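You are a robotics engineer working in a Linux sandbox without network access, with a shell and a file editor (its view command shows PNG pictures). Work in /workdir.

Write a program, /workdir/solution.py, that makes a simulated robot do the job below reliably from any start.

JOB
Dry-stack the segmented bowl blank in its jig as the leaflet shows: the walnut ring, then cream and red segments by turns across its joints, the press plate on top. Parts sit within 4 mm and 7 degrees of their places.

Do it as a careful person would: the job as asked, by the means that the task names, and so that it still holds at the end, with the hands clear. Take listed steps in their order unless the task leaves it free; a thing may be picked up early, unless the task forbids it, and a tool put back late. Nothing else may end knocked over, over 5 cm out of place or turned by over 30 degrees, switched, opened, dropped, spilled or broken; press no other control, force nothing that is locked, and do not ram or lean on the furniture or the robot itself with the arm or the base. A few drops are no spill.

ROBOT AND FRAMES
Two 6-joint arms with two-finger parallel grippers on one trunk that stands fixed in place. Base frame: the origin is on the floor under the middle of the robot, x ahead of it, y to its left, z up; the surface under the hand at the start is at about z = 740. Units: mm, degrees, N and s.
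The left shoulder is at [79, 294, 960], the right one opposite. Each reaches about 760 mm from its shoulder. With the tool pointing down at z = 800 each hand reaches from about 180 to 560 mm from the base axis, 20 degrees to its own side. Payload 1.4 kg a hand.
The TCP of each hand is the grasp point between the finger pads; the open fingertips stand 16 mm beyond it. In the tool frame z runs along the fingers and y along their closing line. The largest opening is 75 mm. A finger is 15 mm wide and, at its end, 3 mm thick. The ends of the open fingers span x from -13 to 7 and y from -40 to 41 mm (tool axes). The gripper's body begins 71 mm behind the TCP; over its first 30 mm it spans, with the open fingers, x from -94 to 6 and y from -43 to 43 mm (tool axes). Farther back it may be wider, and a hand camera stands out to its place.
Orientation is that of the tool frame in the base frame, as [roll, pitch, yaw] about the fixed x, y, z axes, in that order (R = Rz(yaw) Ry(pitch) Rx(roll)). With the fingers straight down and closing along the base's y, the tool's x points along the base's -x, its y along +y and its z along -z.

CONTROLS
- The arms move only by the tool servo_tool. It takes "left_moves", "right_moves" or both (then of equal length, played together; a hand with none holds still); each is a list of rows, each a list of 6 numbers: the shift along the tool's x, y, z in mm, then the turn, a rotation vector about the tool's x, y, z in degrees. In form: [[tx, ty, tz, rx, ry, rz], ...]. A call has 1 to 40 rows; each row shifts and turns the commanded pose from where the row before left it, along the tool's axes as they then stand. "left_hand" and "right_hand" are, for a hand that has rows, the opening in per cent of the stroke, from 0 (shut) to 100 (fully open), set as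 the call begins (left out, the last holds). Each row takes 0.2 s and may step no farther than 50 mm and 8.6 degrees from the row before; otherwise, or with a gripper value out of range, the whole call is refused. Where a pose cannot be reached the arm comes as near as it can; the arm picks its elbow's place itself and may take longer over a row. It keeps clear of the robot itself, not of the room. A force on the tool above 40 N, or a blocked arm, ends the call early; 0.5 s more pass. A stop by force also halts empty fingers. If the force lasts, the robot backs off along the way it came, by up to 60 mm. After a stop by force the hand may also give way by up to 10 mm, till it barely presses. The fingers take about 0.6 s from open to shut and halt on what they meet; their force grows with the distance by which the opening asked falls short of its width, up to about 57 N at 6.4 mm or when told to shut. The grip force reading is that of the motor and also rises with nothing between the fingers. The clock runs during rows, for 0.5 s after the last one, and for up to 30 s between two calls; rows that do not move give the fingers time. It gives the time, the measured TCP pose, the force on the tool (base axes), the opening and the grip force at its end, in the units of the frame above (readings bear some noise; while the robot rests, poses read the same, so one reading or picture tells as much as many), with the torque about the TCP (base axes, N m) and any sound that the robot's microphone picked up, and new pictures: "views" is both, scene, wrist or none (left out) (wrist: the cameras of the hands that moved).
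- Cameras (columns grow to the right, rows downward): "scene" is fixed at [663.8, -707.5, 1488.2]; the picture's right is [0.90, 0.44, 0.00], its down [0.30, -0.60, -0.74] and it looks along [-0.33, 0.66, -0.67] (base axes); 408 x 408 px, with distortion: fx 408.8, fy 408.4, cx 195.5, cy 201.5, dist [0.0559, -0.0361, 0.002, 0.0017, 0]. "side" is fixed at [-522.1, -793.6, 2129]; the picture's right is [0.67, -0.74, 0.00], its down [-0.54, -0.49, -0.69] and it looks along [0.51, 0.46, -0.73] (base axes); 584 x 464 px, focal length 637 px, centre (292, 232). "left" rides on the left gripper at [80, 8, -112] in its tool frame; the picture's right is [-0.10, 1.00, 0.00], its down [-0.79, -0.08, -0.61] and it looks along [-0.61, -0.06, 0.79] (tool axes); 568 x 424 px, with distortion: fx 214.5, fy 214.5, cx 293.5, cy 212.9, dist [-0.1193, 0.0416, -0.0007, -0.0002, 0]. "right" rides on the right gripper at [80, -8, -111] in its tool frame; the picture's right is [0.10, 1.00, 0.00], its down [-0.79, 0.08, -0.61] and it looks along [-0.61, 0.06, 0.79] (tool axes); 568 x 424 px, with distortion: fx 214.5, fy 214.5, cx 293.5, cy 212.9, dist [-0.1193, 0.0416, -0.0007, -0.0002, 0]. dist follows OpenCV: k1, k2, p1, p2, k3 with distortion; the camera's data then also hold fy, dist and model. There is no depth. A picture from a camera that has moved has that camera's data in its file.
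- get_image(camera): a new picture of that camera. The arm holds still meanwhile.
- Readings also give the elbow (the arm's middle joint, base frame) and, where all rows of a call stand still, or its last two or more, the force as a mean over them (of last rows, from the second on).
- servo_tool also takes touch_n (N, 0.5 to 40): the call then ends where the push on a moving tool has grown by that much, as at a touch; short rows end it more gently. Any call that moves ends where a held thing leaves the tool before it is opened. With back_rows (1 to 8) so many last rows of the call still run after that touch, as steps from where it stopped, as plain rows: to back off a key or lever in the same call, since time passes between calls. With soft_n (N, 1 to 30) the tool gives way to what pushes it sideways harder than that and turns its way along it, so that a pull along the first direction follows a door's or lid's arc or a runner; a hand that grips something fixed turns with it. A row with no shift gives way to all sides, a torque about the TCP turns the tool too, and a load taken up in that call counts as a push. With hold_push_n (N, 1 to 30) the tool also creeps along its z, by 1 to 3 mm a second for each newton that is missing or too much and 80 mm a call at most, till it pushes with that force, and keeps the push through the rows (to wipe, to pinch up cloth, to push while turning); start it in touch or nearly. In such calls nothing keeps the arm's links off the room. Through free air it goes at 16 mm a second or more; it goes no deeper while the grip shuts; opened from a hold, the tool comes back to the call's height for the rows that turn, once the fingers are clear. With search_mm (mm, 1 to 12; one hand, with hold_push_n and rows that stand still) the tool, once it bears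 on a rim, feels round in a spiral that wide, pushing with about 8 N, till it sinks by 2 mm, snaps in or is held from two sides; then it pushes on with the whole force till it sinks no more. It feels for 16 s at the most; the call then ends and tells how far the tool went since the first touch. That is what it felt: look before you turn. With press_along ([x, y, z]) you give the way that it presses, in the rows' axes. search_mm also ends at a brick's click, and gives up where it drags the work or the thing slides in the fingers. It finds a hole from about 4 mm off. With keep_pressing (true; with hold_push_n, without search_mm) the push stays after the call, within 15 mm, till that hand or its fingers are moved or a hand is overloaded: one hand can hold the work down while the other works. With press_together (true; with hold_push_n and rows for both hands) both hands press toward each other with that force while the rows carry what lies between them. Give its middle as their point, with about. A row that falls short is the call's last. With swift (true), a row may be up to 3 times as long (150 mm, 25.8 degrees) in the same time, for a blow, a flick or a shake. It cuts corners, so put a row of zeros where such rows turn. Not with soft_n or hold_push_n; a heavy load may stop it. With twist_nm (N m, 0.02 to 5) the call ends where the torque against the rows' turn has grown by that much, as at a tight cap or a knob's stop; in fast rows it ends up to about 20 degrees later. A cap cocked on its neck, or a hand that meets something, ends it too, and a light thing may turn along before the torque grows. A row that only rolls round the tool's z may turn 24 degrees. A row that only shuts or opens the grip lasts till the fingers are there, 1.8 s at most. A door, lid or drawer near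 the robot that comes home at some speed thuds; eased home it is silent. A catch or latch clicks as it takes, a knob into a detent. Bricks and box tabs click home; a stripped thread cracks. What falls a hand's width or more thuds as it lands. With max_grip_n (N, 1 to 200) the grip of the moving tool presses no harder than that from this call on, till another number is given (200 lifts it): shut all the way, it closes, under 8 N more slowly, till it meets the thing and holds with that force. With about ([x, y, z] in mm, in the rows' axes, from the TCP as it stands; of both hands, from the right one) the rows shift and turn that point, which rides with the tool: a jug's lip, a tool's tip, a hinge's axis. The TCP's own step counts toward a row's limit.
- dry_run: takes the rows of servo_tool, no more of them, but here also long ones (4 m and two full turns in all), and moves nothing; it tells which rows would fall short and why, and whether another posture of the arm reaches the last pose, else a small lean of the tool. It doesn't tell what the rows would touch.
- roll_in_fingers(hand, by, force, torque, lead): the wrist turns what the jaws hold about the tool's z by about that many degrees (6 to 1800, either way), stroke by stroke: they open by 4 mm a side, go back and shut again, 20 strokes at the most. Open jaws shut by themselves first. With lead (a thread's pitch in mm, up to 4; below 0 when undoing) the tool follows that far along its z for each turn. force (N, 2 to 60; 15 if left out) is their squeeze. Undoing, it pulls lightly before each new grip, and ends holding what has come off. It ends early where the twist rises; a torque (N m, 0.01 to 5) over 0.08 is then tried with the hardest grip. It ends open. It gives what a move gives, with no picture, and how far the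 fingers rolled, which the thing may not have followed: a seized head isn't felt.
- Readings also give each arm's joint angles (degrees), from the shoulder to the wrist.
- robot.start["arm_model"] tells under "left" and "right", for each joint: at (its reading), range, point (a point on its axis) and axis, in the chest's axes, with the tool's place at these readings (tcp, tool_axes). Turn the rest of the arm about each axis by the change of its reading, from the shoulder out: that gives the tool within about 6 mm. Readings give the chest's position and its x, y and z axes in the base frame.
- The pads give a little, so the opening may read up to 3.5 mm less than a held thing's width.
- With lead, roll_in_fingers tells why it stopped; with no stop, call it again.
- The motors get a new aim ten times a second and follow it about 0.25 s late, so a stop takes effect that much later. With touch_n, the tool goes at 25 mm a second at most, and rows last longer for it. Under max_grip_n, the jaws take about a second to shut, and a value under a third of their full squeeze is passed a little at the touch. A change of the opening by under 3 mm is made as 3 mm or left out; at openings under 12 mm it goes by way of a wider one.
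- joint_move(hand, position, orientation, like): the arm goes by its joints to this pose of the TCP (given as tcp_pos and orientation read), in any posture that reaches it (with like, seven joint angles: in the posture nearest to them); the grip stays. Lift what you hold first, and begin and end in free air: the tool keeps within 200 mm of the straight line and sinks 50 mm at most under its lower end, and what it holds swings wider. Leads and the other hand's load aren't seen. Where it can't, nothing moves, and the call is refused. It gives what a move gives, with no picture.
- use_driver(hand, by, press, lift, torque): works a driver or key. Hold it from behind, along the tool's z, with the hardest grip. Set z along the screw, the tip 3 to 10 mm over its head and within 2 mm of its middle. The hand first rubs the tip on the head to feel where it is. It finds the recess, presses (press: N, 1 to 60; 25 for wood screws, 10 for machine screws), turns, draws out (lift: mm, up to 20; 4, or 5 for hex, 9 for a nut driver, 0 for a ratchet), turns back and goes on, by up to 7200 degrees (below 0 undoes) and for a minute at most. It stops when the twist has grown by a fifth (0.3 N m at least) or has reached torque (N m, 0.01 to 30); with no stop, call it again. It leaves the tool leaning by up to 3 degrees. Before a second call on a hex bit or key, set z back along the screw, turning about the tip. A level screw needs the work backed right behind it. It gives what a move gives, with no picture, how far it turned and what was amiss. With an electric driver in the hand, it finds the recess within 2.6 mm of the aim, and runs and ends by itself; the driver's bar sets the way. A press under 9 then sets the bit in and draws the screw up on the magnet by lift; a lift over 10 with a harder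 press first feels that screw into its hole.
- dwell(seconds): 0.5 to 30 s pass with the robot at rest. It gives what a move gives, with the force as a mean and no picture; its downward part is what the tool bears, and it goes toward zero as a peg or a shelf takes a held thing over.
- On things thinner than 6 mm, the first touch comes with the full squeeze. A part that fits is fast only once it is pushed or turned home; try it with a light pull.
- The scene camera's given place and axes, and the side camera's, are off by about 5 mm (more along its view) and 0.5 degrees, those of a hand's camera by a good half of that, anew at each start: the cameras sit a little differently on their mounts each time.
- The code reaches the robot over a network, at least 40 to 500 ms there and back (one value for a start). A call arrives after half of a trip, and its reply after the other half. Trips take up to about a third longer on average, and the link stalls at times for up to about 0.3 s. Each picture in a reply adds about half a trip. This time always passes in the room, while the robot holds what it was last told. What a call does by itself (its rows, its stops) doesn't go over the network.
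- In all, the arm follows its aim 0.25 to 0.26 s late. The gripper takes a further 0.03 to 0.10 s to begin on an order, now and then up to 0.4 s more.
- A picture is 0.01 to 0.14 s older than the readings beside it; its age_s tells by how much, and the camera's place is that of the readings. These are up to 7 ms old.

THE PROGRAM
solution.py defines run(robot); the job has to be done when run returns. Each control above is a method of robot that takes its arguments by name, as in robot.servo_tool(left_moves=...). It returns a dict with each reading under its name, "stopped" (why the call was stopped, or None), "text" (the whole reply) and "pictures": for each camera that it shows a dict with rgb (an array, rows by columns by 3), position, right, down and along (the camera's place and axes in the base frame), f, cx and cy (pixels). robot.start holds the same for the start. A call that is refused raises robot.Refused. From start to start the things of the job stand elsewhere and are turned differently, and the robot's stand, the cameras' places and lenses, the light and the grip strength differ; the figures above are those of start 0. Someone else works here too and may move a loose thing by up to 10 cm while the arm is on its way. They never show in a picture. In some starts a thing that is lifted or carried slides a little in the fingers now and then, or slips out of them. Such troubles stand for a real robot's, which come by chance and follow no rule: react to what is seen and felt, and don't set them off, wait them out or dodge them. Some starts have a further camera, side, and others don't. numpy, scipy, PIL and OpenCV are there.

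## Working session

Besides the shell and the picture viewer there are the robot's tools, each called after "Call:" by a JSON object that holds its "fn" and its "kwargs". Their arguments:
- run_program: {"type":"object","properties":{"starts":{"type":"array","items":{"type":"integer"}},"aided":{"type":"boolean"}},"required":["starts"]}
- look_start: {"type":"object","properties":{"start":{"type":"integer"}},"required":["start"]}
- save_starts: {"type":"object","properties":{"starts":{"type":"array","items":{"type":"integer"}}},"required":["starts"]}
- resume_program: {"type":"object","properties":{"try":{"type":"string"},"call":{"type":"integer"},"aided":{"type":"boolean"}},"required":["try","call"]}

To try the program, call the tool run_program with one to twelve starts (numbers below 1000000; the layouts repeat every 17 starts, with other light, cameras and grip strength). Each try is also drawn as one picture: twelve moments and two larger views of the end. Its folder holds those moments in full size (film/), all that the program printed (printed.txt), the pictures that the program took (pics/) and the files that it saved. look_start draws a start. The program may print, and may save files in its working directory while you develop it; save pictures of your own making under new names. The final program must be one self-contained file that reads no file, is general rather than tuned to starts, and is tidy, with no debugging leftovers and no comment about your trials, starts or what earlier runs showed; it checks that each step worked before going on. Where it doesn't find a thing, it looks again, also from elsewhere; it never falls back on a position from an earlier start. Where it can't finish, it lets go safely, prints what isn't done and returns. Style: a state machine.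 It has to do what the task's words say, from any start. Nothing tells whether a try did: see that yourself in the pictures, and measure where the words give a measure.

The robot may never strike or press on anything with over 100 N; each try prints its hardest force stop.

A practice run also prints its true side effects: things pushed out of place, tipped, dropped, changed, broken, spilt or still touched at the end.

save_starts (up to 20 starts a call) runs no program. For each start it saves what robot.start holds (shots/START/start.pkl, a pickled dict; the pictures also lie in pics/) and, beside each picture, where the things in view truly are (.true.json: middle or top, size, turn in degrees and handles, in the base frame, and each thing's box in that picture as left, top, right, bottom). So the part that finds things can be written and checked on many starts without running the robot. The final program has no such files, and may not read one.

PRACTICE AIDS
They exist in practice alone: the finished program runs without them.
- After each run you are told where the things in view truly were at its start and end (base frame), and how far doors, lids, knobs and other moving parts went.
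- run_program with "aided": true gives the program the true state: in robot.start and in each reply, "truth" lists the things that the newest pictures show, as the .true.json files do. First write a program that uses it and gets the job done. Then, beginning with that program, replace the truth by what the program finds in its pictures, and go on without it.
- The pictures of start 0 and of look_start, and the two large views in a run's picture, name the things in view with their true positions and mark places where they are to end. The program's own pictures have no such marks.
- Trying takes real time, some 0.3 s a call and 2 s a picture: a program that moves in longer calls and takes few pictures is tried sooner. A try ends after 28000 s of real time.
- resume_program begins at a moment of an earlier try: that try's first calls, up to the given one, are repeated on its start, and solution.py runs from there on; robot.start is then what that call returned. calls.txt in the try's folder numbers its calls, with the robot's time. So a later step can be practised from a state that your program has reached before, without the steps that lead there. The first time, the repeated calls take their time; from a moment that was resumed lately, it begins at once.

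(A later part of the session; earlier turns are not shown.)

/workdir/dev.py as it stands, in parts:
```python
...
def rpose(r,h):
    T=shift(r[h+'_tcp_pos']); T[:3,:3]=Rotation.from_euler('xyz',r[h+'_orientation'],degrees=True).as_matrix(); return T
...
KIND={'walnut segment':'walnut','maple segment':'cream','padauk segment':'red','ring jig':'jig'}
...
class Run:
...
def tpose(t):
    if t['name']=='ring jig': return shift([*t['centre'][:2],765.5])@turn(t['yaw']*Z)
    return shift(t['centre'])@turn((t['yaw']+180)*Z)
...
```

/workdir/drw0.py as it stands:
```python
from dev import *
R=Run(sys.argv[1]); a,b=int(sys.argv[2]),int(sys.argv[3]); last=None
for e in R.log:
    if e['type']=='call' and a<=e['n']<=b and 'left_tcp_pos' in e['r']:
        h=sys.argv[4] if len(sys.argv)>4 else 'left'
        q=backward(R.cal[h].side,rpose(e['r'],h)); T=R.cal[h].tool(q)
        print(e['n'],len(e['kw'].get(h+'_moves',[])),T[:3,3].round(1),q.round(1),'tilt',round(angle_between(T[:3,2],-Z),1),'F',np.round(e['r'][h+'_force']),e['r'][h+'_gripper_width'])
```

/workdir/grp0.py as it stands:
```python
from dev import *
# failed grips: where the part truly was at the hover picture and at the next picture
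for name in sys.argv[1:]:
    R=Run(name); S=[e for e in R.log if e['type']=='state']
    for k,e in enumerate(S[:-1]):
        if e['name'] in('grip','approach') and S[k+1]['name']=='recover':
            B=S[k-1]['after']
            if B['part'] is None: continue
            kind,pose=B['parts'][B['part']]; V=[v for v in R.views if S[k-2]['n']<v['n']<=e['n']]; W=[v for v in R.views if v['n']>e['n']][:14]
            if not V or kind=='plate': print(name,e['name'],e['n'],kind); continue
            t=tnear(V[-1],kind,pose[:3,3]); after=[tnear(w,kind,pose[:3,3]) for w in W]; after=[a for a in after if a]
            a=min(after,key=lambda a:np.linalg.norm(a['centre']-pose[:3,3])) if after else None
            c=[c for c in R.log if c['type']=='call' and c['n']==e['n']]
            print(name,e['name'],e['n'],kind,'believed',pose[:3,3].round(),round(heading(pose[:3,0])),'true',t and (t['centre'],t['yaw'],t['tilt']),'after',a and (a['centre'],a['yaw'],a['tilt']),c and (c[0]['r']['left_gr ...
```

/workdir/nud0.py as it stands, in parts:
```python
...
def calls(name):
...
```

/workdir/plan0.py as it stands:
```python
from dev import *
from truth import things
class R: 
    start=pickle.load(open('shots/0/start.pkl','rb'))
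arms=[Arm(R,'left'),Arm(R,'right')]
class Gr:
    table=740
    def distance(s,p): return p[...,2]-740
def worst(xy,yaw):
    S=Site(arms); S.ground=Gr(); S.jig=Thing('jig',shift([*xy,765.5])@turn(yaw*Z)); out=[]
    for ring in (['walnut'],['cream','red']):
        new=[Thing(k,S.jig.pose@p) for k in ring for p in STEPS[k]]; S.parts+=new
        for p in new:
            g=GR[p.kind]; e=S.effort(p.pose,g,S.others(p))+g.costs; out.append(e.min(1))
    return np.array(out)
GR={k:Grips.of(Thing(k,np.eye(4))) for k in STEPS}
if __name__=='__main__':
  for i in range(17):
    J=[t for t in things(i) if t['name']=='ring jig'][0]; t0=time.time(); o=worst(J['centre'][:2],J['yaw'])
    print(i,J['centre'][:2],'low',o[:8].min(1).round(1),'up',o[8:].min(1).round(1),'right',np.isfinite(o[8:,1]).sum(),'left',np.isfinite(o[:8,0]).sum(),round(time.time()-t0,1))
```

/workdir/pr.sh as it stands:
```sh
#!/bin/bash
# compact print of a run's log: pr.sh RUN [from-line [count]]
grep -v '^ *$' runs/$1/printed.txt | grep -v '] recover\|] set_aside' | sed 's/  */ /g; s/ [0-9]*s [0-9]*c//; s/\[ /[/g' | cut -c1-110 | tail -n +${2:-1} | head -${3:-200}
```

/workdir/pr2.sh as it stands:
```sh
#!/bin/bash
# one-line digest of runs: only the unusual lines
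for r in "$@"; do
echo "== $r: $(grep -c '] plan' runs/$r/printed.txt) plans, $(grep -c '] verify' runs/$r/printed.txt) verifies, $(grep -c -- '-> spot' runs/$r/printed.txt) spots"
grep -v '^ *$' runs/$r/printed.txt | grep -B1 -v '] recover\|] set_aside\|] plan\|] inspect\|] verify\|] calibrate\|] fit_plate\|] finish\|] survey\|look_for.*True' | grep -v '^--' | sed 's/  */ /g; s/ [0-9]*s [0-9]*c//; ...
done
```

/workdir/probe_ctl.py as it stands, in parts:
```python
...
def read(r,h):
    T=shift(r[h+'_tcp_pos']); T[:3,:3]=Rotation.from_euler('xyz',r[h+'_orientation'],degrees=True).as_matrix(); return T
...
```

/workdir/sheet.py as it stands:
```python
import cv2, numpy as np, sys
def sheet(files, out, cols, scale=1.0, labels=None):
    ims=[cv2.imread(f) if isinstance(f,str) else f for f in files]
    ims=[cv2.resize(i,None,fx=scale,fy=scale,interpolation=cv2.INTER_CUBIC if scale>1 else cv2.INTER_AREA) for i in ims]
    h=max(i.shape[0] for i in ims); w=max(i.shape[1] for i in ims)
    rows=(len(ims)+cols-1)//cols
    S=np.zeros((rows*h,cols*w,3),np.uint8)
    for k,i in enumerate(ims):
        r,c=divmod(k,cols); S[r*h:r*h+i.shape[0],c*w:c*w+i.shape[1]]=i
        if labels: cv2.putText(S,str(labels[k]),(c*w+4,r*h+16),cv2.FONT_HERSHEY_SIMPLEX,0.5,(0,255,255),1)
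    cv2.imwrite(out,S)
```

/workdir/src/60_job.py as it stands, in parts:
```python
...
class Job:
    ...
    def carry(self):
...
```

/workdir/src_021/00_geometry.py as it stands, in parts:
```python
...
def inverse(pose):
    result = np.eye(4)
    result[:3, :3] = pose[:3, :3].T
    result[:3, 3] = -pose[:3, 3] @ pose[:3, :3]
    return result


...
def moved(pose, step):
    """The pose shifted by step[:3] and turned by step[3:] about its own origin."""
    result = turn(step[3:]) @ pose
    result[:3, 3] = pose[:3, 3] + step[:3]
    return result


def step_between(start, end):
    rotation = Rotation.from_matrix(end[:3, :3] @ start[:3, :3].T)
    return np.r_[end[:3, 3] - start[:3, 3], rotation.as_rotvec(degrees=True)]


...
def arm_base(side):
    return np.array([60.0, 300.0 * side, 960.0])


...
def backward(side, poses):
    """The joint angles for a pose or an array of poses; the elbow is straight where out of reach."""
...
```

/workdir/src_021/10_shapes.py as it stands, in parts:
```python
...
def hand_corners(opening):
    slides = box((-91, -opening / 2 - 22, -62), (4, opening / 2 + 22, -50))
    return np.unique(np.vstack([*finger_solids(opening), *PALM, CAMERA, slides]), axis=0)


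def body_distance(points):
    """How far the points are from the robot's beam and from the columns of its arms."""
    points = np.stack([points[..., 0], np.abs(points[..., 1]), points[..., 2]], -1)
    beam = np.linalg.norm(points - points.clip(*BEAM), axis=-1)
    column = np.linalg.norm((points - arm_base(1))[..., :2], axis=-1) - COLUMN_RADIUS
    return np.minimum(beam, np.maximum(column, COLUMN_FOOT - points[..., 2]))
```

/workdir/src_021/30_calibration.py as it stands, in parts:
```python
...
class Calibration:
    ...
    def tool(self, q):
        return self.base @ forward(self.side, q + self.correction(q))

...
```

```bash
cd /workdir && cat far0.py chk4.py; ls runs | tail -45 | tr '\n' ' '
```

```text
from dev import *
import re
# per placing: plan cost, least elbow angle while fitting, calls used, outcome, final aim error
for name in sys.argv[1:]:
    R=Run(name); plans={int(m[1]):m for m in re.finditer(r'\[(\d+) \S+ \S+\] plan (\w+) .* (left|right) cost (\S+) lean (\d+) -> jig',open(f'runs/{name}/printed.txt').read())}
    S=[e for e in R.log if e['type']=='state']
    for k,e in enumerate(S):
        if e['name']!='fit_segment': continue
        a,b=S[k-1]['n'],e['n']; m=plans[max(n for n in plans if n<=a)]; h=m[3]
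        q=np.array([backward(R.cal[h].side,rpose(c['r'],h)) for c in R.log if c['type']=='call' and a<c['n']<=b])
        ok=S[k+1]['name']=='release'
        if q[:,2].min()<48 or not ok: print(name,a,m[2],h,'cost',m[4],'lean',m[5],'q2 min %.0f end %.0f'%(q[:,2].min(),q[-1,2]),'calls',b-a,'' if ok else 'FAILED')
from dev import *
# true state of the load after each inspect
for name in sys.argv[1:]:
    R=Run(name); out=[]
    for e in R.views:
        if e['state']!='inspect' or not e['truth']: continue
        J=[t for t in e['truth'] if t['name']=='ring jig']
        if not J: continue
        Jt=tpose(J[0]); w=[]
        for t in e['truth']:
            k=KIND[t['name']]
            if k!='jig' and np.hypot(*(t['centre'][:2]-Jt[:2,3]))<90:
                places=STEPS['walnut'] if k=='walnut' else STEPS['cream']+STEPS['red']
                m=min((step_between(pl,inverse(Jt)@tpose(t)) for pl in places),key=lambda m:np.linalg.norm(m[:3]))
                w.append([np.hypot(*m[:2]),abs(m[2]),t['tilt'],abs(m[5])])
        if w: w=np.max(w,0); out.append(f"{e['n']}:{w[0]:.1f}/{w[1]:.0f}/{w[2]:.0f}/{w[3]:.0f}")
    print(name,*out)
017_start10 017_start13 017_start15 017_start16 017_start9 018_start14 018_start2 018_start26 018_start27 018_start3 018_start33 018_start6 018_start7 019_start13 020_start11 020_start14 020_start16 020_start17 020_start27 020_start30 020_start33 020_start4 021_start13 021_start16 021_start18 021_start31 021_start34 021_start44 021_start47 021_start50 022_start0 022_start13 022_start16 022_start5 023_start13 023_start16 023_start5 024_start13 024_start16 024_start19 024_start20 024_start21 024_start44 024_start47 024_start50 
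```

```bash
cd /workdir && cat dev.py && sed -i "s/k=KIND\[t\['name'\]\]/k=KIND.get(t['name'],'jig')/" chk4.py && python chk4.py 024_start{13,16,19,20,21,44,47,50}; cat > far1.py <<'E'
from dev import *
import re
# per placing: reach of the place, calls used, and the true miss at the next inspect
rows=[]
for name in sys.argv[1:]:
    try: R=Run(name)
    except Exception as e: continue
    plans={int(m[1]):m for m in re.finditer(r'\[(\d+) \S+ \S+\] plan (\w+) .* (left|right) cost (\S+) lean (\d+) -> jig',open(f'runs/{name}/printed.txt').read())}
    S=[e for e in R.log if e['type']=='state']
    for k,e in enumerate(S[:-1]):
        if e['name']!='fit_segment': continue
        a,b=S[k-1]['n'],e['n']; m=plans[max(n for n in plans if n<=a)]; h=m[3]
        P=[rpose(c['r'],h) for c in R.log if c['type']=='call' and a<c['n']<=b]
        q=np.array([backward(R.cal[h].side,p) for p in P])
        ok=S[k+1]['name']=='release'
        end=R.cal[h].tool(q[-1])[:3,3]
        reach=np.hypot(*(end-arm_base(R.cal[h].side))[:2])
        v=next((v for v in R.views if v['n']>b and v['state']=='inspect' and v['truth']),None)
        miss=np.nan
        if v and ok:
            J=[t for t in v['truth'] if t['name']=='ring jig']
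            T=[t for t in v['truth'] if KIND.get(t['name'])==m[2]]
            if J and T:
                t=min(T,key=lambda t:np.linalg.norm(t['centre']-end))
                if np.linalg.norm(t['centre']-end)<22:
                    Jt=tpose(J[0]); places=STEPS['walnut'] if m[2]=='walnut' else STEPS['cream']+STEPS['red']
                    mm=min((step_between(pl,inverse(Jt)@tpose(t)) for pl in places),key=lambda m:np.linalg.norm(m[:3]))
                    miss=np.hypot(*mm[:2])
        rows.append((reach,q[-1,2],b-a,ok,miss))
rows=np.array(rows,float)
for lo,hi in [(0,330),(330,380),(380,420),(420,450),(450,475),(475,495),(495,520),(520,600)]:
    r=rows[(rows[:,0]>=lo)&(rows[:,0]<hi)]
    if len(r): print(lo,hi,len(r),'q2 %.0f calls %.1f ok %.2f miss mean %.2f max %.1f'%(r[:,1].mean(),r[:,2].mean(),r[:,3].mean(),np.nanmean(r[:,4]),np.nanmax(r[:,4])))
E
python far1.py $(ls runs | grep -E '^0(17|18|20|21|24)_')
```

```text
import glob, pickle, sys, time
exec(''.join(open(f).read() for f in sorted(glob.glob('/workdir/src/*.py'))))
from sheet import sheet
np.set_printoptions(precision=2,suppress=True,linewidth=200)
def rpose(r,h):
    T=shift(r[h+'_tcp_pos']); T[:3,:3]=Rotation.from_euler('xyz',r[h+'_orientation'],degrees=True).as_matrix(); return T
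def cpose(p):
    T=shift(p['position']); T[:3,:3]=Rotation.from_matrix(np.array([p['right'],p['down'],p['along']]).T).as_matrix(); return T
def overlay(view,items,scale=2,crop=None,gamma=1):
    im=(np.exp(view.image)-12).clip(0,255)[...,::-1]; im=(255*(im/255)**gamma).astype(np.uint8)
    o=np.zeros(2)
    if crop is not None:
        c,r=crop; o=np.clip(np.array(c).round().astype(int)-r,0,[im.shape[1]-2*r,im.shape[0]-2*r]); im=im[o[1]:o[1]+2*r,o[0]:o[0]+2*r]
    im=cv2.resize(im,None,fx=scale,fy=scale,interpolation=cv2.INTER_CUBIC)
    for it in items:
        shape,pose=it[:2]; col=it[2] if len(it)>2 else (0,255,0)
        O=Outline(view,shape,pose,it[3] if len(it)>3 else ())
        for u,t in zip(O.pixels,O.along):
            a,b=[tuple((((u+s*t-o+.5)*scale-.5)*16).astype(int)) for s in(-1.2,1.2)]
            cv2.line(im,a,b,col,1,cv2.LINE_AA,4)
    return im
def load_run(run,use=None,verbose=False):
    """calibrated views of a probe log"""
    L=[l for l in pickle.load(open(f'runs/{run}/log.pkl','rb')) if l[4]['pictures']]; lens={}; cal={}; S=[]; D=[]; n={'left':0,'right':0}
    for l in L:
        h=l[0]; r=l[4]; p=r['pictures'][h]; T=rpose(r,h); side=1 if h=='left' else -1
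        if h not in lens:
            lens[h]=Lens(p); ms=[inverse(rpose(m[4],h))@cpose(m[4]['pictures'][h]) for m in L if m[0]==h]
            cal[h]=Calibration(side,moved(ms[0],np.mean([step_between(ms[0],m) for m in ms],0)))
        q=backward(side,T); D.append((h,q,r)); n[h]+=1
        v=View(p['rgb'],lens[h],cal[h].tool(q),cal[h].mount,r[h+'_gripper_width'],740)
        J=[t for t in r['truth'] if t['name']=='ring jig']
        if not J or (use and n[h]>use): continue
        f=locate(v,SHAPES['jig'],shift([*J[0]['centre'][:2],765.5])@turn(J[0]['yaw']*Z),spread(15,15,8,3,3,5))
        if f.count>90 and f.support>.85: S.append(Sighting(cal[h],q,v,f)); S[-1].truth=J[0]
    t0=time.time(); table=calibrate([cal['left'],cal['right']],S)
    if verbose:
        print(run,len(S),'table',round(table,1),'t',round(time.time()-t0,1))
        for h in cal:
            E=np.array([step_between(shift([*s.truth['centre'][:2],table+JIG_HEIGHT])@turn(s.truth['yaw']*Z),s.pose) for s in S if s.calibration is cal[h]])
            print('  ',h[0],cal[h].values,'\n       err mean',E.mean(0),'sd',E.std(0))
    return D,cal,lens,table
def views_of(D,cal,lens,table):
    for h,q,r in D: yield h,r,View(r['pictures'][h]['rgb'],lens[h],cal[h].tool(q),cal[h].mount,r[h+'_gripper_width'],table)
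KIND={'walnut segment':'walnut','maple segment':'cream','padauk segment':'red','ring jig':'jig'}
def load_cal(run,name='cal.pkl'):
    L=[l for l in pickle.load(open(f'runs/{run}/log.pkl','rb')) if l[4]['pictures']]
    C,table=pickle.load(open(f'runs/{run}/{name}','rb')); cal={};lens={};D=[]
    for l in L:
        h=l[0]; r=l[4]; side=1 if h=='left' else -1
        if h not in lens: lens[h]=Lens(r['pictures'][h]); cal[h]=Calibration(side,C[h][1]); cal[h].adopt(C[h][0])
        D.append((h,backward(side,rpose(r,h)),r))
    return D,cal,lens,table
class Run:
    def __init__(s,name):
        d=pickle.load(open(f'runs/{name}/log.pkl','rb')); s.log=d['log']; s.start=d['start']; s.cal={}
        s.lens={h:Lens(d['start']['pictures'][h]) for h in('left','right')}
        for h,(v,m) in d['cal'].items(): s.cal[h]=Calibration(1 if h=='left' else -1,m); s.cal[h].adopt(v)
        s.views=[e for e in s.log if e['type']=='view']
    def view(s,e):
        if isinstance(e,int): e=min(s.views,key=lambda v:abs(v['n']-e))
        return View(cv2.imdecode(e['jpg'],1),s.lens[e['arm']],e['tool'],e['mount'],e['opening'],e['table'])
    def entry(s,n): return min(s.views,key=lambda v:abs(v['n']-n))
    def after(s,e,kind):
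        return next((x['after'] for x in s.log if x['type']==kind and x['n']==e['n']),None)
def tpose(t):
    if t['name']=='ring jig': return shift([*t['centre'][:2],765.5])@turn(t['yaw']*Z)
    return shift(t['centre'])@turn((t['yaw']+180)*Z)
def tnear(e,kind,pos):
    c=[t for t in e['truth'] or [] if KIND.get(t['name'])==kind]
    return min(c,key=lambda t:np.linalg.norm(t['centre']-pos)) if c else None
def site_of(b,arms=None):
    S=Site(arms); S.jig=Thing('jig',b['jig']); S.parts=[Thing(k,p) for k,p in b['parts']]; return S
class FakeRobot:
    def __init__(s,start): s.start=start
def arms_of(R):
    A=[Arm(FakeRobot(R.start),h) for h in('left','right')]
    for a in A: a.calibration=R.cal[a.name]; a.table=R.views[-1]['table']
    return A
def site_at(R,n):
    """the belief as of call n, with the ground from the first survey"""
    e=[x for x in R.log if x['type']=='state' and x['n']<=n][-1]; S=site_of(e['after'],arms_of(R))
    if not hasattr(R,'ground'): R.ground=Ground([R.view(v) for v in R.views if v['state']=='survey'][:10],R.views[-1]['table'])
    S.ground=R.ground; return S
024_start13 113:0.5/0/0/0 147:1.1/0/0/1 184:1.2/0/0/0 226:1.5/0/0/0 259:1.5/0/0/1 295:1.9/0/0/1 336:1.9/0/0/1 375:1.9/0/0/1 425:2.5/0/0/1 451:2.5/0/0/1 487:2.5/0/0/1 509:2.5/0/0/1 542:2.5/1/0/1 619:2.5/1/0/2 661:2.5/1/0/2 699:3.7/1/0/2 716:3.7/1/0/2 748:2.5/1/0/2 770:2.5/1/0/2 811:2.5/1/0/2 849:2.0/1/0/2
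024_start16 116:1.1/0/0/0 153:0.7/0/0/1 187:1.5/0/0/0 232:1.5/0/0/0 272:1.5/0/0/0 307:2.0/2/10/1 347:1.9/0/0/1 389:1.9/0/0/1 432:1.9/0/0/2 471:1.9/0/0/2 496:1.9/0/0/2 532:1.9/1/0/2 551:1.9/1/0/2 590:1.9/1/0/2 632:2.1/1/0/2 676:2.1/1/0/1 701:2.1/1/0/1 738:2.1/1/0/1 757:2.1/1/0/1 790:2.1/1/0/1 823:2.1/1/0/1
024_start19 88:0.9/0/0/0 124:0.9/0/0/0 158:0.9/0/0/1 191:0.9/0/0/1 230:0.9/0/0/1 263:0.9/0/0/1 299:1.4/0/0/1 340:1.8/0/0/1 383:1.3/0/0/1 413:1.3/0/0/1 447:1.3/1/0/1 471:1.3/1/0/1 505:1.3/1/0/1 548:1.3/1/0/1 565:1.3/1/0/1 600:1.7/1/0/1 618:1.7/1/0/1 651:1.7/1/0/1 670:1.7/1/0/1 705:1.7/1/0/1 739:1.7/1/0/1
024_start20 88:0.2/0/0/1 121:2.9/0/0/0 156:2.9/0/0/1 192:2.9/0/0/1 230:2.9/0/0/1 263:2.9/0/0/1 299:2.9/0/0/1 476:2.9/0/0/1 511:2.2/0/0/1 596:2.2/0/0/1 633:2.2/0/0/1 672:2.2/0/0/1 708:2.2/0/0/1 752:2.2/1/0/1 769:2.2/1/0/1 806:2.2/1/0/1 824:2.2/1/0/1 861:2.2/1/0/1 879:2.2/1/0/1 915:2.2/1/0/1 944:2.2/1/0/1
024_start21 89:1.6/0/0/0 123:1.6/0/0/0 158:1.1/0/0/1 193:1.1/0/0/1 229:1.1/0/0/1 275:2.0/0/0/1 308:2.0/0/0/1 357:2.0/0/0/1 404:2.0/0/0/1 447:2.0/0/0/1 464:2.0/0/0/1 502:2.5/0/0/1 520:2.5/0/0/1 559:2.5/0/0/1 602:2.5/0/0/1 626:2.5/0/0/1 664:1.6/0/0/1 684:1.6/0/0/1 719:1.6/1/0/2 745:1.6/1/0/2 782:1.6/1/0/2 818:1.6/1/0/2
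024_start44 121:1.2/0/0/0 163:0.7/0/0/1 204:1.2/0/0/0 243:1.8/0/0/1 281:1.8/0/0/1 323:1.8/0/0/1 349:1.8/0/0/1 388:1.8/0/0/1 413:1.8/0/0/1 453:2.2/0/0/1 496:2.2/0/0/1 532:2.2/1/0/1 573:2.2/1/0/1 612:2.2/1/0/2 654:3.2/1/0/2 688:3.2/1/0/2 725:2.2/1/0/2 768:2.2/1/0/2 807:2.2/1/0/1
024_start47 115:0.3/0/0/1 150:1.6/0/0/0 182:1.6/0/0/0 218:1.3/0/0/1 255:1.3/0/0/1 301:1.3/0/0/1 336:1.3/2/3/1 372:1.7/2/3/1 411:1.7/2/3/1 471:1.7/0/0/1 514:1.7/1/0/1 549:1.7/1/0/1 574:1.7/1/0/1 612:1.7/1/0/1 655:2.5/1/0/1 698:2.8/1/0/1 744:2.5/1/0/1 769:2.5/1/0/1 805:1.7/1/0/1 824:1.7/1/0/1 858:1.7/1/0/1 891:1.7/1/0/1
024_start50 117:0.7/0/0/0 152:0.7/0/0/2 191:0.8/0/0/2 226:0.8/0/0/2 265:1.4/0/0/1 307:1.5/0/0/1 349:1.7/0/0/1 385:1.7/0/0/1 424:1.7/0/0/1 460:1.7/0/0/1 485:1.7/0/0/1 524:1.7/0/0/1 548:1.7/0/0/1 581:1.7/1/0/1 627:3.1/1/0/2 668:3.1/1/0/2 710:2.1/1/0/1 735:2.1/1/0/1 771:2.1/1/0/1 790:2.1/1/0/1 827:2.1/1/0/1 856:2.1/1/0/1
0 330 47 q2 121 calls 15.7 ok 1.00 miss mean 1.17 max 2.6
330 380 76 q2 104 calls 16.7 ok 1.00 miss mean 1.36 max 3.9
380 420 142 q2 89 calls 16.8 ok 1.00 miss mean 1.32 max 4.3
420 450 118 q2 73 calls 18.5 ok 1.00 miss mean 1.25 max 4.4
450 475 97 q2 66 calls 19.0 ok 1.00 miss mean 1.32 max 4.5
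475 495 125 q2 62 calls 19.5 ok 0.98 miss mean 1.23 max 4.7
495 520 68 q2 54 calls 21.4 ok 0.90 miss mean 1.27 max 3.6
520 600 10 q2 48 calls 23.2 ok 0.70 miss mean 1.18 max 2.0
```

```bash
cd /workdir && ./pr.sh 024_start20 2>/dev/null | sed -n '/\[29[0-9] /,/\[48[0-9] /p' | cut -c1-220 | head -70; python drw0.py 024_start20 299 312 left
```

```text
300 3 [336.1 139.  874. ] [ 33.   21.8 102.6  53.5  89.3 -15.3] tilt 0.2 F [-2.  0. -1.] 38.0
301 15 [206.  314.6 846.6] [ 13.1  -7.7 146.3  46.1  95.9 -38.7] tilt 9.3 F [-2.  0.  1.] 38.0
302 0 [206.1 314.5 846.6] [ 13.2  -7.7 146.3  46.1  95.9 -38.7] tilt 9.3 F [-0.  1.  0.] 38.0
304 7 [202.6 317.  808.8] [ 13.5  -0.5 151.5  34.2  96.3 -40.5] tilt 9.9 F [-0.  0.  3.] 38.0
305 0 [203.7 317.  808.2] [ 13.4  -0.3 151.4  33.9  96.3 -40.6] tilt 9.8 F [-1.  1. -1.] 38.0
306 9 [204.6 316.8 846.3] [ 13.4  -8.  146.8  46.2  96.4 -40.6] tilt 9.8 F [ 2. -1. -1.] 38.0
307 3 [204.5 317.  846.1] [ 13.3  -8.  146.8  46.1  96.4 -40.6] tilt 9.8 F [-1. -0.  0.] 75.0
308 15 [346.  133.2 881.1] [ 39.2   4.7 123.9  33.7  91.3 -70.1] tilt 15.3 F [-1.  2.  0.] 75.0
310 21 [346.2 133.1 881.7] [ 30.7  -1.4 131.3  17.2  89.4   1.5] tilt 30.3 F [-0. -0. -1.] 75.0
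312 21 [345.2 133.7 880.5] [ 22.2   4.8 124.2  33.8  87.2  73. ] tilt 15.0 F [-1.  1. -1.] 75.0
```

```bash
cd /workdir && cat pr.sh; grep -n -E "grip|plan|approach" runs/024_start20/printed.txt | sed -n '18,50p' | cut -c1-200; cat > rep0.py <<'E'
from dev import *
R=Run(sys.argv[1])
for n in map(int,sys.argv[2:]):
    e=[c for c in R.log if c['type']=='call' and c['n']==n][0]
    print(n,{k:(v if k!='r' else None) for k,v in e.items() if k not in('r',)}.keys())
    print(e['r'].get('text','')[:900])
E
python rep0.py 024_start20 304
```

```text
#!/bin/bash
# compact print of a run's log: pr.sh RUN [from-line [count]]
grep -v '^ *$' runs/$1/printed.txt | grep -v '] recover\|] set_aside' | sed 's/  */ /g; s/ [0-9]*s [0-9]*c//; s/\[ /[/g' | cut -c1-110 | tail -n +${2:-1} | head -${3:-200}
42:[519 1158s 372c] plan cream [243.  -23.  758.1] tilt 0 left cost 0.6 lean 10 -> jig [-20.5  49.4  27. ]
43:grip: the fingers are blocked on their way to the part
47:[558 1253s 425c] plan cream [229.3 -50.7 758.1] tilt 0 left cost 0.7 lean 10 -> jig [-20.5  49.4  27. ]
49:[596 1342s 428c] plan cream [373.2 -54.9 758.1] tilt 0 left cost 0.8 lean 0 -> jig [-49.4 -20.5  27. ]
51:[633 1398s 430c] plan cream [ 463.  -102.   758.1] tilt 0 right cost 1.8 lean 10 -> jig [ 20.5 -49.4  27. ]
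53:[672 1461s 432c] plan cream [309.  -55.6 758.1] tilt 0 left cost 1.9 lean 10 -> jig [49.4 20.5 27. ]
56:[716 1550s 441c] plan red [ 359.5 -266.8  749.1] tilt 0 right cost 0.5 lean 0 -> jig [-20.5 -49.4  27. ]
58:[752 1613s 448c] plan red [ 377.1 -199.   758.1] tilt 0 right cost 0.6 lean 0 -> spot [331.  -47.  758.1]
60:[769 1653s 449c] plan red [331.3 -48.7 758. ] tilt 0 left cost 0.4 lean 0 -> jig [ 49.4 -20.5  27. ]
62:[806 1723s 456c] plan red [ 436.8 -160.9  758.1] tilt 0 right cost 0.6 lean 0 -> spot [331.  -47.  758.1]
64:[824 1770s 457c] plan red [332.2 -49.1 758.2] tilt 0 left cost 0.3 lean 0 -> jig [-49.4  20.5  27. ]
66:[861 1840s 464c] plan red [ 226.5 -170.9  758.1] tilt 0 right cost 1.0 lean 10 -> spot [262.  -77.  758.1]
68:[879 1882s 465c] plan red [262.5 -78.6 759.2] tilt 0 left cost 0.5 lean 0 -> jig [20.5 49.4 27. ]
71:[922 1960s 474c] plan plate [421.1 473.3 749.1] tilt 0 left cost 0.1 lean 0 -> jig [-0. -0. 36.]
304 dict_keys(['type', 'n', 'name', 'state', 'kw'])
time_s: 572.0
left_tcp_pos: [201.5, 314.0, 806.7]
left_orientation: [178.6, -8.0, 125.9]
left_force: [-0.3, 0.2, 2.6]
left_torque: [-0.03, 0.04, 0.06]
left_gripper_width: 38.0
left_finger_force: 0.1
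left_joint angles: [13.5, -0.5, 0.0, 151.5, 34.2, 96.3, -40.4]
left_elbow: [77.0, 296.0, 1223.9]
left hand out of reach, approached as far as the arm can: row 4 (row 4: the arm would meet the robot's body; short by 7.0 mm and 0.0 degrees)
right_tcp_pos: [289.0, -401.6, 983.1]
right_orientation: [-179.9, -2.4, 153.3]
right_force: [0.3, -0.9, -0.6]
right_torque: [-0.01, 0.03, -0.02]
right_gripper_width: 0.0
right_finger_force: 11.6
right_joint angles: [-24.4, 7.0, 0.0, 96.9, 78.5, 90.0, 2.3]
right_elbow: [108.1, -322.1, 1222.0]
left joints allow a turn about the tool's z of: [0.0, -30.0]
chest position: [-0.1, -0.1, 960.1]
chest axes: [[1.0, 0.0, 0.0], [0.0, 1.0, 0.0], [0.0, 0.0, 1.0]]
```

```bash
cd /workdir && sed -n '14,42p' runs/024_start20/printed.txt | cut -c1-170; cat > body6.py <<'E'
from dev import *
import re
# commanded rows of calls that fell short on the robot's body: my model's distances
R=Run(sys.argv[1]); calls=[c for c in R.log if c['type']=='call']
for k,c in enumerate(calls):
    t=c['r'].get('text','')
    if 'out of reach' in t:
        line=[l for l in t.split('\n') if 'out of reach' in l][0]; h=line.split()[0]; side=1 if h=='left' else -1
        pose=rpose(calls[k-1]['r'],h); op=c['r'][h+'_gripper_width']
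        print(c['n'],c['state'],line[60:],'open',op)
        for row in c['kw'][h+'_moves']:
            pose=pose@moved(np.eye(4),np.array(row)); P=carry(pose,hand_corners(op)); d=body_distance(P)
            print('   ',pose[:3,3],backward(side,pose),'d %.1f'%d.min(),'at',hand_corners(op)[d.argmin()],P[d.argmin()])
E
python body6.py 024_start20
```

```text
[263 506s 92c] inspect miss [ 0.5 -0.5  0.1  0.1]
[263 506s 92c] plan walnut [237.1 453.3 751.5] tilt 0 left cost 3.4 lean 10 -> jig [-32.5 -32.5   9. ]
[299 564s 95c] inspect miss [ 0.5  0.4  0.1 -1.1]
[299 564s 95c] plan walnut [203.  317.9 758.1] tilt 0 left cost 7.9 lean 10 -> jig [-45.9   0.    9. ]
grip: the left arm was stopped: out of reach
[306 575s 95c] recover 
[313 591s 99c] verify walnut worst [2.2 0.1 0.3 0.6]
[338 649s 161c] survey [('walnut', 8), ('cream', 4), ('red', 4), ('plate', 1)] merit 0.82
[338 649s 162c] plan walnut [203.2 318.1 758.1] tilt 0 left cost 8.3 lean 10 -> jig [-45.9   0.    9. ]
grip: the left arm was stopped: out of reach
[346 693s 162c] recover 
[353 709s 167c] verify walnut worst [2.3 0.1 0.3 0.6]
[378 767s 230c] survey [('walnut', 8), ('cream', 4), ('red', 4), ('plate', 1)] merit 0.82
[378 767s 230c] plan walnut [205.2 317.6 758.1] tilt 0 left cost 8.4 lean 10 -> jig [-45.9   0.    9. ]
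grip: the left arm was stopped: out of reach
[386 812s 230c] recover 
[393 828s 235c] verify walnut worst [2.2 0.2 0.4 0.6]
[418 886s 297c] survey [('walnut', 8), ('cream', 4), ('red', 4), ('plate', 1)] merit 0.82
[418 886s 298c] plan walnut [205.4 317.8 758.1] tilt 0 left cost 7.6 lean 10 -> jig [-45.9   0.    9. ]
grip: the left arm was stopped: out of reach
[426 930s 298c] recover 
[433 946s 302c] verify walnut worst [2.2 0.2 0.4 0.5]
[458 1003s 359c] survey [('walnut', 8), ('cream', 4), ('red', 4), ('plate', 1)] merit 0.82
[458 1003s 363c] plan walnut [202.6 317.9 758.1] tilt 0 left cost 8.2 lean 20 -> spot [247.  220.  749.1]
[472 1067s 364c] set_aside 
[476 1073s 365c] plan walnut [248.9 220.6 748.8] tilt 0 left cost 3.7 lean 10 -> jig [-45.9  -0.    9. ]
[511 1136s 367c] inspect miss [-0.3  0.1 -0.1 -0.2]
[519 1158s 371c] verify cream worst [2.1 0.2 0.2 0.5]
[519 1158s 372c] plan cream [243.  -23.  758.1] tilt 0 left cost 0.6 lean 10 -> jig [-20.5  49.4  27. ]
304 grip w 4 (row 4: the arm would meet the robot's body; short by 7.0 mm and 0.0 degrees) open 38.0
    [203.31 314.07 830.92] [ 13.67  -5.22 148.39  42.01  96.73 -39.92] d 9.0 at [  7.  -37.5 -34. ] [170.91 293.04 864.37]
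    [202.45 314.69 819.86] [ 13.74  -3.07 149.88  38.55  96.81 -40.49] d 5.6 at [  7. -41. -42.] [167.59 290.86 861.21]
    [201.6 315.3 808.8] [ 13.81  -0.69 151.24  34.97  96.9  -41.06] d 1.4 at [  8. -45. -52.] [163.41 288.94 860.18]
    [200.75 315.92 797.76] [ 13.89   1.92 152.47  31.29  96.98 -41.63] d 0.5 at [  8. -45. -52.] [162.47 289.91 849.25]
    [200.75 315.92 797.76] [ 13.89   1.92 152.47  31.29  96.98 -41.63] d 0.5 at [  8. -45. -52.] [162.47 289.91 849.25]
    [200.75 315.92 797.76] [ 13.89   1.92 152.47  31.29  96.98 -41.63] d 0.5 at [  8. -45. -52.] [162.47 289.91 849.25]
    [204.27 313.35 800.61] [ 13.53   1.22 151.72  31.99  96.23 -40.99] d 3.9 at [  8. -45. -52.] [165.88 287.42 852.06]
344 grip w 4 (row 4: the arm would meet the robot's body; short by 5.0 mm and 0.0 degrees) open 38.0
    [201.27 314.   829.98] [ 13.25  -4.72 148.29  42.41  96.01 -40.81] d 7.5 at [  7.  -37.5 -34. ] [169.35 293.54 864.24]
    [200.5  314.14 818.99] [ 13.25  -2.73 149.8   38.84  95.99 -40.84] d 4.3 at [  7. -41. -42.] [166.29 290.68 861.1 ]
    [199.73 314.28 808.  ] [ 13.26  -0.53 151.2   35.17  95.98 -40.88] d 0.4 at [  8. -45. -52.] [162.37 288.1  860.08]
    [198.97 314.42 797.02] [ 13.27   1.9  152.48  31.39  95.96 -40.91] d 0.0 at [  8. -45. -52.] [161.54 288.3  849.07]
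    [198.97 314.42 797.02] [ 13.27   1.9  152.48  31.39  95.96 -40.91] d 0.0 at [  8. -45. -52.] [161.54 288.3  849.07]
    [198.97 314.42 797.02] [ 13.27   1.9  152.48  31.39  95.96 -40.91] d 0.0 at [  8. -45. -52.] [161.54 288.3  849.07]
    [203.44 313.62 800.6 ] [ 13.25   1.2  151.73  32.09  96.1  -40.58] d 3.4 at [  8. -45. -52.] [165.43 287.3  852.13]
384 grip w 4 (row 4: the arm would meet the robot's body; short by 4.0 mm and 0.0 degrees) open 38.0
    [202.49 312.32 830.17] [ 13.28  -4.88 148.17  42.25  95.67 -40.26] d 8.6 at [  7.  -37.5 -34. ] [170.51 291.79 864.33]
    [201.24 312.36 818.96] [ 13.31  -2.85 149.72  38.7   95.62 -40.18] d 5.1 at [  7. -41. -42.] [167.05 288.81 861.03]
    [200.   312.4  807.76] [ 13.33  -0.59 151.15  35.03  95.57 -40.1 ] d 0.8 at [  8. -45. -52.] [162.76 286.1  859.86]
    [198.76 312.44 796.56] [ 13.36   1.91 152.46  31.26  95.52 -40.02] d 0.0 at [  8. -45. -52.] [161.57 286.13 848.7 ]
    [198.76 312.44 796.56] [ 13.36   1.91 152.46  31.26  95.52 -40.02] d 0.0 at [  8. -45. -52.] [161.57 286.13 848.7 ]
    [198.76 312.44 796.56] [ 13.36   1.91 152.46  31.26  95.52 -40.02] d 0.0 at [  8. -45. -52.] [161.57 286.13 848.7 ]
    [204.05 313.22 800.43] [ 13.24   1.2  151.71  31.96  95.99 -40.66] d 3.9 at [  8. -45. -52.] [165.92 287.06 851.96]
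424 grip w 4 (row 4: the arm would meet the robot's body; short by 4.0 mm and 0.0 degrees) open 38.0
    [203.72 313.47 829.58] [ 13.68  -4.59 148.25  41.94  96.28 -41.32] d 9.3 at [  7.  -37.5 -34. ] [171.25 293.46 863.58]
    [202.61 313.73 818.82] [ 13.74  -2.7  149.8   38.48  96.3  -41.48] d 5.7 at [  7. -41. -42.] [167.71 290.84 860.67]
    [201.51 313.99 808.06] [ 13.81  -0.59 151.24  34.91  96.32 -41.65] d 1.3 at [  8. -45. -52.] [163.31 288.51 859.88]
    [200.4  314.24 797.32] [ 13.88   1.75 152.57  31.23  96.34 -41.82] d 0.1 at [  8. -45. -52.] [162.1  288.92 849.13]
    [200.4  314.24 797.32] [ 13.88   1.75 152.57  31.23  96.34 -41.82] d 0.1 at [  8. -45. -52.] [162.1  288.92 849.13]
    [200.4  314.24 797.32] [ 13.88   1.75 152.57  31.23  96.34 -41.82] d 0.1 at [  8. -45. -52.] [162.1  288.92 849.13]
    [204.34 313.1  800.64] [ 13.56   1.04 151.82  31.93  96.13 -41.18] d 3.8 at [  8. -45. -52.] [165.78 287.42 852.09]
```

```bash
cd /workdir && cat plan7.py | head -50; ls runs | grep -E '^0(1[0-9]|2[0-9])_' | tr '\n' ' '; grep -c "out of reach" runs/0{17,18,20,21,24}_*/printed.txt | grep -v ':0'
```

```text
from plan0 import *
class G:
    table=740
    def distance(s,p): return p[...,2]-740
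# worst slot's least cost (either arm / left arm only) over jig positions; neighbours all present
def worst(x,y,yaw):
    S=Site(arms); S.ground=G(); S.jig=Thing('jig',shift([x,y,765.5])@turn(yaw*Z)); out=[]
    for kinds in (['walnut'],['cream','red']):
        pl=[(k,p) for k in kinds for p in STEPS[k]]; below=[] if kinds==['walnut'] else [Thing('walnut',S.jig.pose@p) for p in STEPS['walnut']]
        c=[]
        for k,p in pl:
            ob=[S.jig]+below+[Thing(k2,S.jig.pose@p2) for k2,p2 in pl if p2 is not p]
            g=Grips.of(Thing(k,np.eye(4))); keep=np.arange(len(g.costs))%5==0; g=Grips(g.tools[keep],g.costs[keep],g.width,True)
            c.append(Options.in_place(S,k,p,g,ob).least)
        out.append(max(c))
    return out
xs=[260,280,300,340,400,440,460,480,500,520,540,570]
print('    ',*[f'{x:7d}' for x in xs])
for y in (-60,0,30,70,110,150,220):
    print(f'{y:4d}',*['%3.0f/%3.0f'%tuple(np.minimum(np.max([worst(x,y,a) for a in(0,22)],0),99)) for x in xs],flush=True)
010_start0 010_start12 011_start0 011_start12 012_start12 013_start12 014_start0 014_start1 014_start12 014_start15 015_start0 015_start11 015_start12 016_start13 016_start15 016_start4 016_start9 017_start1 017_start10 017_start13 017_start15 017_start16 017_start9 018_start14 018_start2 018_start26 018_start27 018_start3 018_start33 018_start6 018_start7 019_start13 020_start11 020_start14 020_start16 020_start17 020_start27 020_start30 020_start33 020_start4 021_start13 021_start16 021_start18 021_start31 021_start34 021_start44 021_start47 021_start50 022_start0 022_start13 022_start16 022_start5 023_start13 023_start16 023_start5 024_start13 024_start16 024_start19 024_start20 024_start21 024_start44 024_start47 024_start50 runs/024_start20/printed.txt:4
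```

```bash
cd /workdir && python grp0.py 024_start20 024_start47 024_start21 024_start44 024_start50 024_start19 024_start13 024_start16; ./pr2.sh 024_start47 024_start21 024_start44 024_start50| cut -c1-200; python an1.py 024_start47 379 400 | cut -c1-200
```

```text
024_start20 grip 305 walnut believed [202. 320. 758.] 124 true ([203.0, 318.0, 758.0], -55.0, 0) after ([203.0, 318.0, 758.0], -55.0, 0) (38.0, 0.0)
024_start20 grip 345 walnut believed [201. 320. 758.] 125 true ([203.0, 318.0, 758.0], -55.0, 0) after ([203.0, 318.0, 758.0], -55.0, 0) (38.0, 0.0)
024_start20 grip 385 walnut believed [201. 319. 758.] 125 true ([203.0, 318.0, 758.0], -55.0, 0) after ([203.0, 318.0, 758.0], -55.0, 0) (38.0, 0.0)
024_start20 grip 425 walnut believed [202. 319. 758.] 124 true ([203.0, 318.0, 758.0], -55.0, 0) after ([203.0, 318.0, 758.0], -55.0, 0) (38.0, 0.0)
024_start20 grip 525 cream believed [241. -23. 760.] -31 true ([243.0, -24.0, 758.0], 149.0, 0) after ([232.0, -52.0, 758.0], 150.0, 0) (40.0, 0.0)
024_start13 grip 550 cream believed [ 368. -232.  760.] 117 true ([369.0, -232.0, 758.0], -63.0, 0) after ([452.0, -198.0, 758.0], -60.0, 0) (40.0, 0.0)
== 024_start47: 26 plans, 13 verifies, 7 spots
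[53] plan jig [503.4 30.7 766. ] tilt 0 left cost 1.2 lean 10 -> spot [442.1 82.1 766. ]
[72] draw_jig [503.4 30.7] -> [442.1 82.1] at [444.1 80.3 766.5]
[379] plan cream [582.1 -208.4 758.4] tilt 0 right cost 2.9 lean 10 -> jig [-49.4 -20.5 27. ]
fit_segment: the part lies askew in the fingers
[898] plan jig [447.2 77.5 766.1] tilt 0 left cost 0.1 lean 35 -> spot [481.7 48.5 766.1]
[913] push_jig [447.2 77.5] -> [481.7 48.5] at [446.4 77.3 765.5]
push_jig: the left arm did not get where it was sent
[946] plan jig [446.3 76.7 766.9] tilt 0 left cost 0.1 lean 35 -> spot [480.8 47.8 766.9]
[960] push_jig [446.3 76.7] -> [480.8 47.8] at [446.2 77. 765.6]
push_jig: the left arm did not get where it was sent
[993] plan jig [447. 76.2 766.9] tilt 0 left cost 0.1 lean 35 -> spot [481.5 47.3 766.9]
[1008] push_jig [447. 76.2] -> [481.5 47.3] at [446.2 76.4 765.5]
push_jig: the left arm did not get where it was sent
[1041] survey [('walnut', 8), ('cream', 4), ('red', 4), ('plate', 1)] merit 0.88
The blank is stacked and the press plate is on.
== 024_start21: 22 plans, 9 verifies, 5 spots
[825] verify None worst [2.1 1.1 0.7 1.5]
The blank is stacked and the press plate is on.
== 024_start44: 23 plans, 11 verifies, 6 spots
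[53] plan jig [453.2 0.3 765.1] tilt 0 right cost 1.0 lean 0 -> spot [411.1 -35.1 765.1]
[71] draw_jig [453.2 0.3] -> [411.1 -35.1] at [412.5 -33.3 765.6]
[814] plan jig [415.3 -30.4 765.8] tilt 1 right cost 0.1 lean 36 -> spot [434.4 -14.3 765.8]
[833] push_jig [415.3 -30.4] -> [434.4 -14.3] at [412.8 -31.1 764.5]
push_jig: the right arm did not get where it was sent
[866] plan jig [414.3 -32.5 765.7] tilt 0 right cost 0.1 lean 35 -> spot [433.4 -16.4 765.7]
[883] push_jig [414.3 -32.5] -> [433.4 -16.4] at [413.2 -31.4 764.6]
push_jig: the right arm did not get where it was sent
[916] plan jig [414.8 -32. 766. ] tilt 0 right cost 0.1 lean 35 -> spot [433.9 -16. 766. ]
[933] push_jig [414.8 -32. ] -> [433.9 -16. ] at [413.1 -30.9 764.6]
push_jig: the right arm did not get where it was sent
[966] survey [('walnut', 8), ('cream', 4), ('red', 4), ('plate', 1)] merit 0.87
The blank is stacked and the press plate is on.
== 024_start50: 26 plans, 11 verifies, 8 spots
[54] plan jig [480.9 20.1 766. ] tilt 0 left cost 0.8 lean 0 -> spot [424.6 52.6 766. ]
[73] draw_jig [480.9 20.1] -> [424.6 52.6] at [425.6 51.7 765.9]
[863] plan jig [430.8 52.7 766.1] tilt 0 left cost 0.1 lean 35 -> spot [457.6 30.2 766.1]
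[876] push_jig [430.8 52.7] -> [457.6 30.2] at [429.6 51.4 766.3]
push_jig: the left arm did not get where it was sent
[909] plan jig [431.2 53.3 765.9] tilt 0 left cost 0.1 lean 35 -> spot [458. 30.8 765.9]
[924] push_jig [431.2 53.3] -> [458. 30.8] at [430.1 51.5 766.3]
push_jig: the left arm did not get where it was sent
[957] plan jig [430.4 52.7 765.5] tilt 0 left cost 0.1 lean 35 -> spot [457.3 30.2 765.5]
[972] push_jig [430.4 52.7] -> [457.3 30.2] at [429.8 51.3 766.3]
push_jig: the left arm did not get where it was sent
[1005] survey [('walnut', 8), ('cream', 4), ('red', 4), ('plate', 1)] merit 0.87
The blank is stacked and the press plate is on.
380 appro 22 [286.5 407.2 979.3] dq [-49.  -25.7  10.   31.    2.7 -74.4] Fz 0 
381 appro 3 [ 285.  -406.   980.6] dq [-0.   0.2  0.  -0.2  0.1 -0.1] Fz 1 
382 appro 22 [ 585.8 -204.9  857. ] dq [ 27.6  61.9 -66.8   2.4 -10.2  97.6] Fz 2 
383 appro 0 [ 587.9 -204.9  861.3] dq [-0.   0.  -1.   0.4 -0.  -0. ] Fz 0 
385 grip 5 [ 584.2 -203.5  842. ] dq [ 0.2  4.  -3.7  2.4  0.1  0.4] Fz 0 
386 grip 7 [ 585.9 -203.2  796.3] dq [  0.   -0.8  12.1 -12.1  -0.1   0.4] Fz 0 
387 grip 7 [ 586.8 -203.1  773. ] dq [ 0.   1.7  1.9 -3.7  0.   0. ] Fz 0 
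388 grip 2 [ 583.4 -203.2  767.4] dq [-0.  -0.   1.3 -0.7 -0.1 -0. ] Fz -1 
389 grip 2 [ 587.  -203.1  770.6] dq [-0.   0.1 -1.   0.1 -0.1 -0.1] Fz 0 
390 grip 6 [ 586.4 -202.6  769. ] dq [ 0.1 -0.1  0.6 -0.5  0.   0.1] Fz 0 
391 grip 7 [ 584.2 -203.1  792.8] dq [-0.  -1.4 -2.7  4.8  0.  -0.1] Fz -1 
392 carry 8 [-313.8  -11.6   56.2   -0.7    0.4  -39.2] dq [ -0.   -0.8 -13.2  12.8   0.1   0.1] Fz 1 
393 carry 19 [-0.   0.9 45.3  0.2 -0.   0. ] dq [ 34.4 -16.3  33.2 -15.3  -0.7  -4.9] Fz -1 
394 carry 0 [-0.3  0.9 45.2  0.2 -0.  -0.1] dq [-0.  -0.   0.1 -0.1  0.   0.1] Fz 0 
   take_ [ 0.9 -0.5 42.8  0.4 -0.  -0.4] true [ 0.7  0.  43.5 -0.5] q [37. 52. 61. 66. 80. 93.]
396 fit_s 6 [ 0.8 12.6 19.1  0.3 -0.   0.1] dq [ 0.1 -1.8  9.  -7.1 -0.  -0.5] Fz -2 
397 fit_s 7 [ 0.3 10.6  8.  -0.2 -0.   0.1] dq [-0.   0.9  1.1 -2.4  0.   0. ] Fz 0 
398 fit_s 5 [ 1.  13.9 -1.1  0.8 -0.1  0.2] dq [ 0.1  1.1  0.1 -0.2 -0.2 -0. ] Fz 5 
   take_ [ 0.8 14.4  0.6  0.8  0.1  0.3] true [ 0.6 14.5  0.5  0.5] q [37. 52. 71. 56. 79. 93.]
   touch [ 0.5 14.4  0.   0.8  0.1  0.3] true [ 0.6 14.5  0.5  0.5] q [37. 52. 71. 56. 79. 93.]
400 fit_s 5 [ 0.7 13.3  3.5  0.   0.   0.2] dq [-0.  -0.9  0.8 -0.7 -0.1  0. ] Fz 0 
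```

```bash
cd /workdir && python an1.py 024_start47 400 440 | cut -c1-200; cat show6.py
```

```text
400 fit_s 5 [ 0.7 13.3  3.5  0.   0.   0.2] dq [-0.  -0.9  0.8 -0.7 -0.1  0. ] Fz 0 
401 fit_s 2 [ 0.4 11.6  3.4 -0.3  0.2 -0. ] dq [ 0.   0.  -0.  -0.3  0.2  0.3] Fz -1 
   take_ [ 0.4 11.6  3.4 -0.3  0.2 -0. ] true [-1.  12.   2.5 -0.5] q [37. 52. 72. 55. 80. 93.]
403 carry 7 [ -0.7 -61.6  88.9  -0.2   0.3   4. ] dq [-0.  -3.4 -3.9  7.5 -0.  -0.1] Fz -1 
404 carry 9 [-0.  -1.  89.8 -0.3  0.1 -0. ] dq [  1.2 -15.   25.7 -11.8  -0.    5.3] Fz 1 
405 carry 0 [-0.  -1.  89.8 -0.3  0.1 -0. ] dq [0. 0. 0. 0. 0. 0.] Fz 0 
406 set_a 9 [ 0.2  0.8 21.   0.   0.1  0. ] dq [  0.1   7.4   5.2 -12.3  -0.    0.1] Fz -2 
407 set_a 10 [ 0.1 -0.  -0.8  0.   0.1 -0.1] dq [-0.   3.   0.5 -3.6  0.   0.1] Fz 2 
408 relea 3 [ 0.3 -0.6 -0.7 -0.2  0.1 -0.1] dq [ 0.  -0.1  0.1 -0.2  0.   0.1] Fz 0 
409 relea 8 [ 0.2 -1.4 25.4 -0.2  0.1 -0.1] dq [-0.1 -3.3 -1.2  4.5 -0.  -0.1] Fz -2 
410 inspe 8 [338.   13.1 846.4] dq [-0.2 -6.5 -4.5 10.8 -0.1 -0.2] Fz 0 
412 surve 3 [337.8  13.2 846.4] dq [ 0.   0.1 -0.1  0.1 -0.   0. ] Fz 0 
413 surve 27 [411.5  42.5 893.8] dq [  5.7  23.  -55.1  23.7  10.4 -98.3] Fz -2 
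415 surve 3 [411.7  42.7 894. ] dq [ 0.   0.2 -0.4  0.2  0.   0. ] Fz -4 
416 surve 15 [ 407.3 -174.1  950.6] dq [-24.2 -24.6  31.2   4.1   0.5  -0.4] Fz -1 
418 surve 11 [ 267.6 -181.7  951.5] dq [  9.7 -24.5  34.4  -4.3  -0.2   0.1] Fz 0 
420 surve 16 [ 263.8 -443.4  951.1] dq [-64.4   2.2  -2.4   0.4   0.9   0.4] Fz -2 
422 surve 11 [ 408.1 -426.5  953.5] dq [ 14.8  21.7 -31.8   3.7  -0.6  -0.1] Fz -1 
424 surve 10 [ 285.  -404.   981.7] dq [ -4.7 -27.9  30.5  -2.2   0.2   0.2] Fz 0 
425 surve 3 [286.4 406.9 980.1] dq [-0.1 -0.3  0.1 -0.1 -0.2  0. ] Fz 0 
426 surve 22 [450.2  75.5 894.3] dq [ 54.8  37.3 -34.1 -14.   -1.1   0.1] Fz 1 
428 surve 3 [450.2  75.6 894.2] dq [-0. -0.  0. -0. -0. -0.] Fz 1 
429 surve 10 [406.6 174.5 950.8] dq [ -9.9 -10.    4.5  16.4   0.4  -0.3] Fz 0 
431 surve 11 [267.8 179.9 951.7] dq [  9.9 -23.9  33.5  -3.9  -0.3   0. ] Fz 0 
433 surve 16 [264.7 444.3 951.9] dq [-64.8   2.2  -2.7   0.3   1.2   0.5] Fz -1 
435 surve 11 [406.9 426.8 953.1] dq [ 14.8  21.5 -31.    3.5  -0.7  -0.5] Fz -2 
437 appro 10 [284.3 404.3 982.2] dq [ -4.5 -27.8  30.1  -2.    0.6   0.3] Fz -1 
438 appro 3 [ 285.4 -404.2  981.6] dq [ 0.   0.1 -0.1 -0.  -0.  -0.1] Fz 0 
439 appro 23 [ 523.7 -202.   850.3] dq [ 31.2  42.9 -31.8 -11.5  -0.8 102. ] Fz -1 
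440 appro 0 [ 523.9 -202.   850.6] dq [-0.   0.  -0.1  0.1 -0.  -0. ] Fz 0 
from dev import *
rows=[]
for a in sys.argv[1:]:
    name,ns=a.split(':'); R=Run(name); ims=[]
    for n in ns.split(','):
        e=R.entry(int(n)); v=R.view(e); B=R.after(e,'take_aim') or e['before']; S=site_of(B)
        it=[(SHAPES[B['parts'][B['part']][0]],v.tool@B['hold'],(0,255,0))] if B['hold'] is not None else []
        ims.append(overlay(v,it,3,(v.project(v.tool[None,:3,3])[0],90),0.7))
    rows.append(np.hstack(ims))
cv2.imwrite('v/show.png',np.vstack(rows))
```

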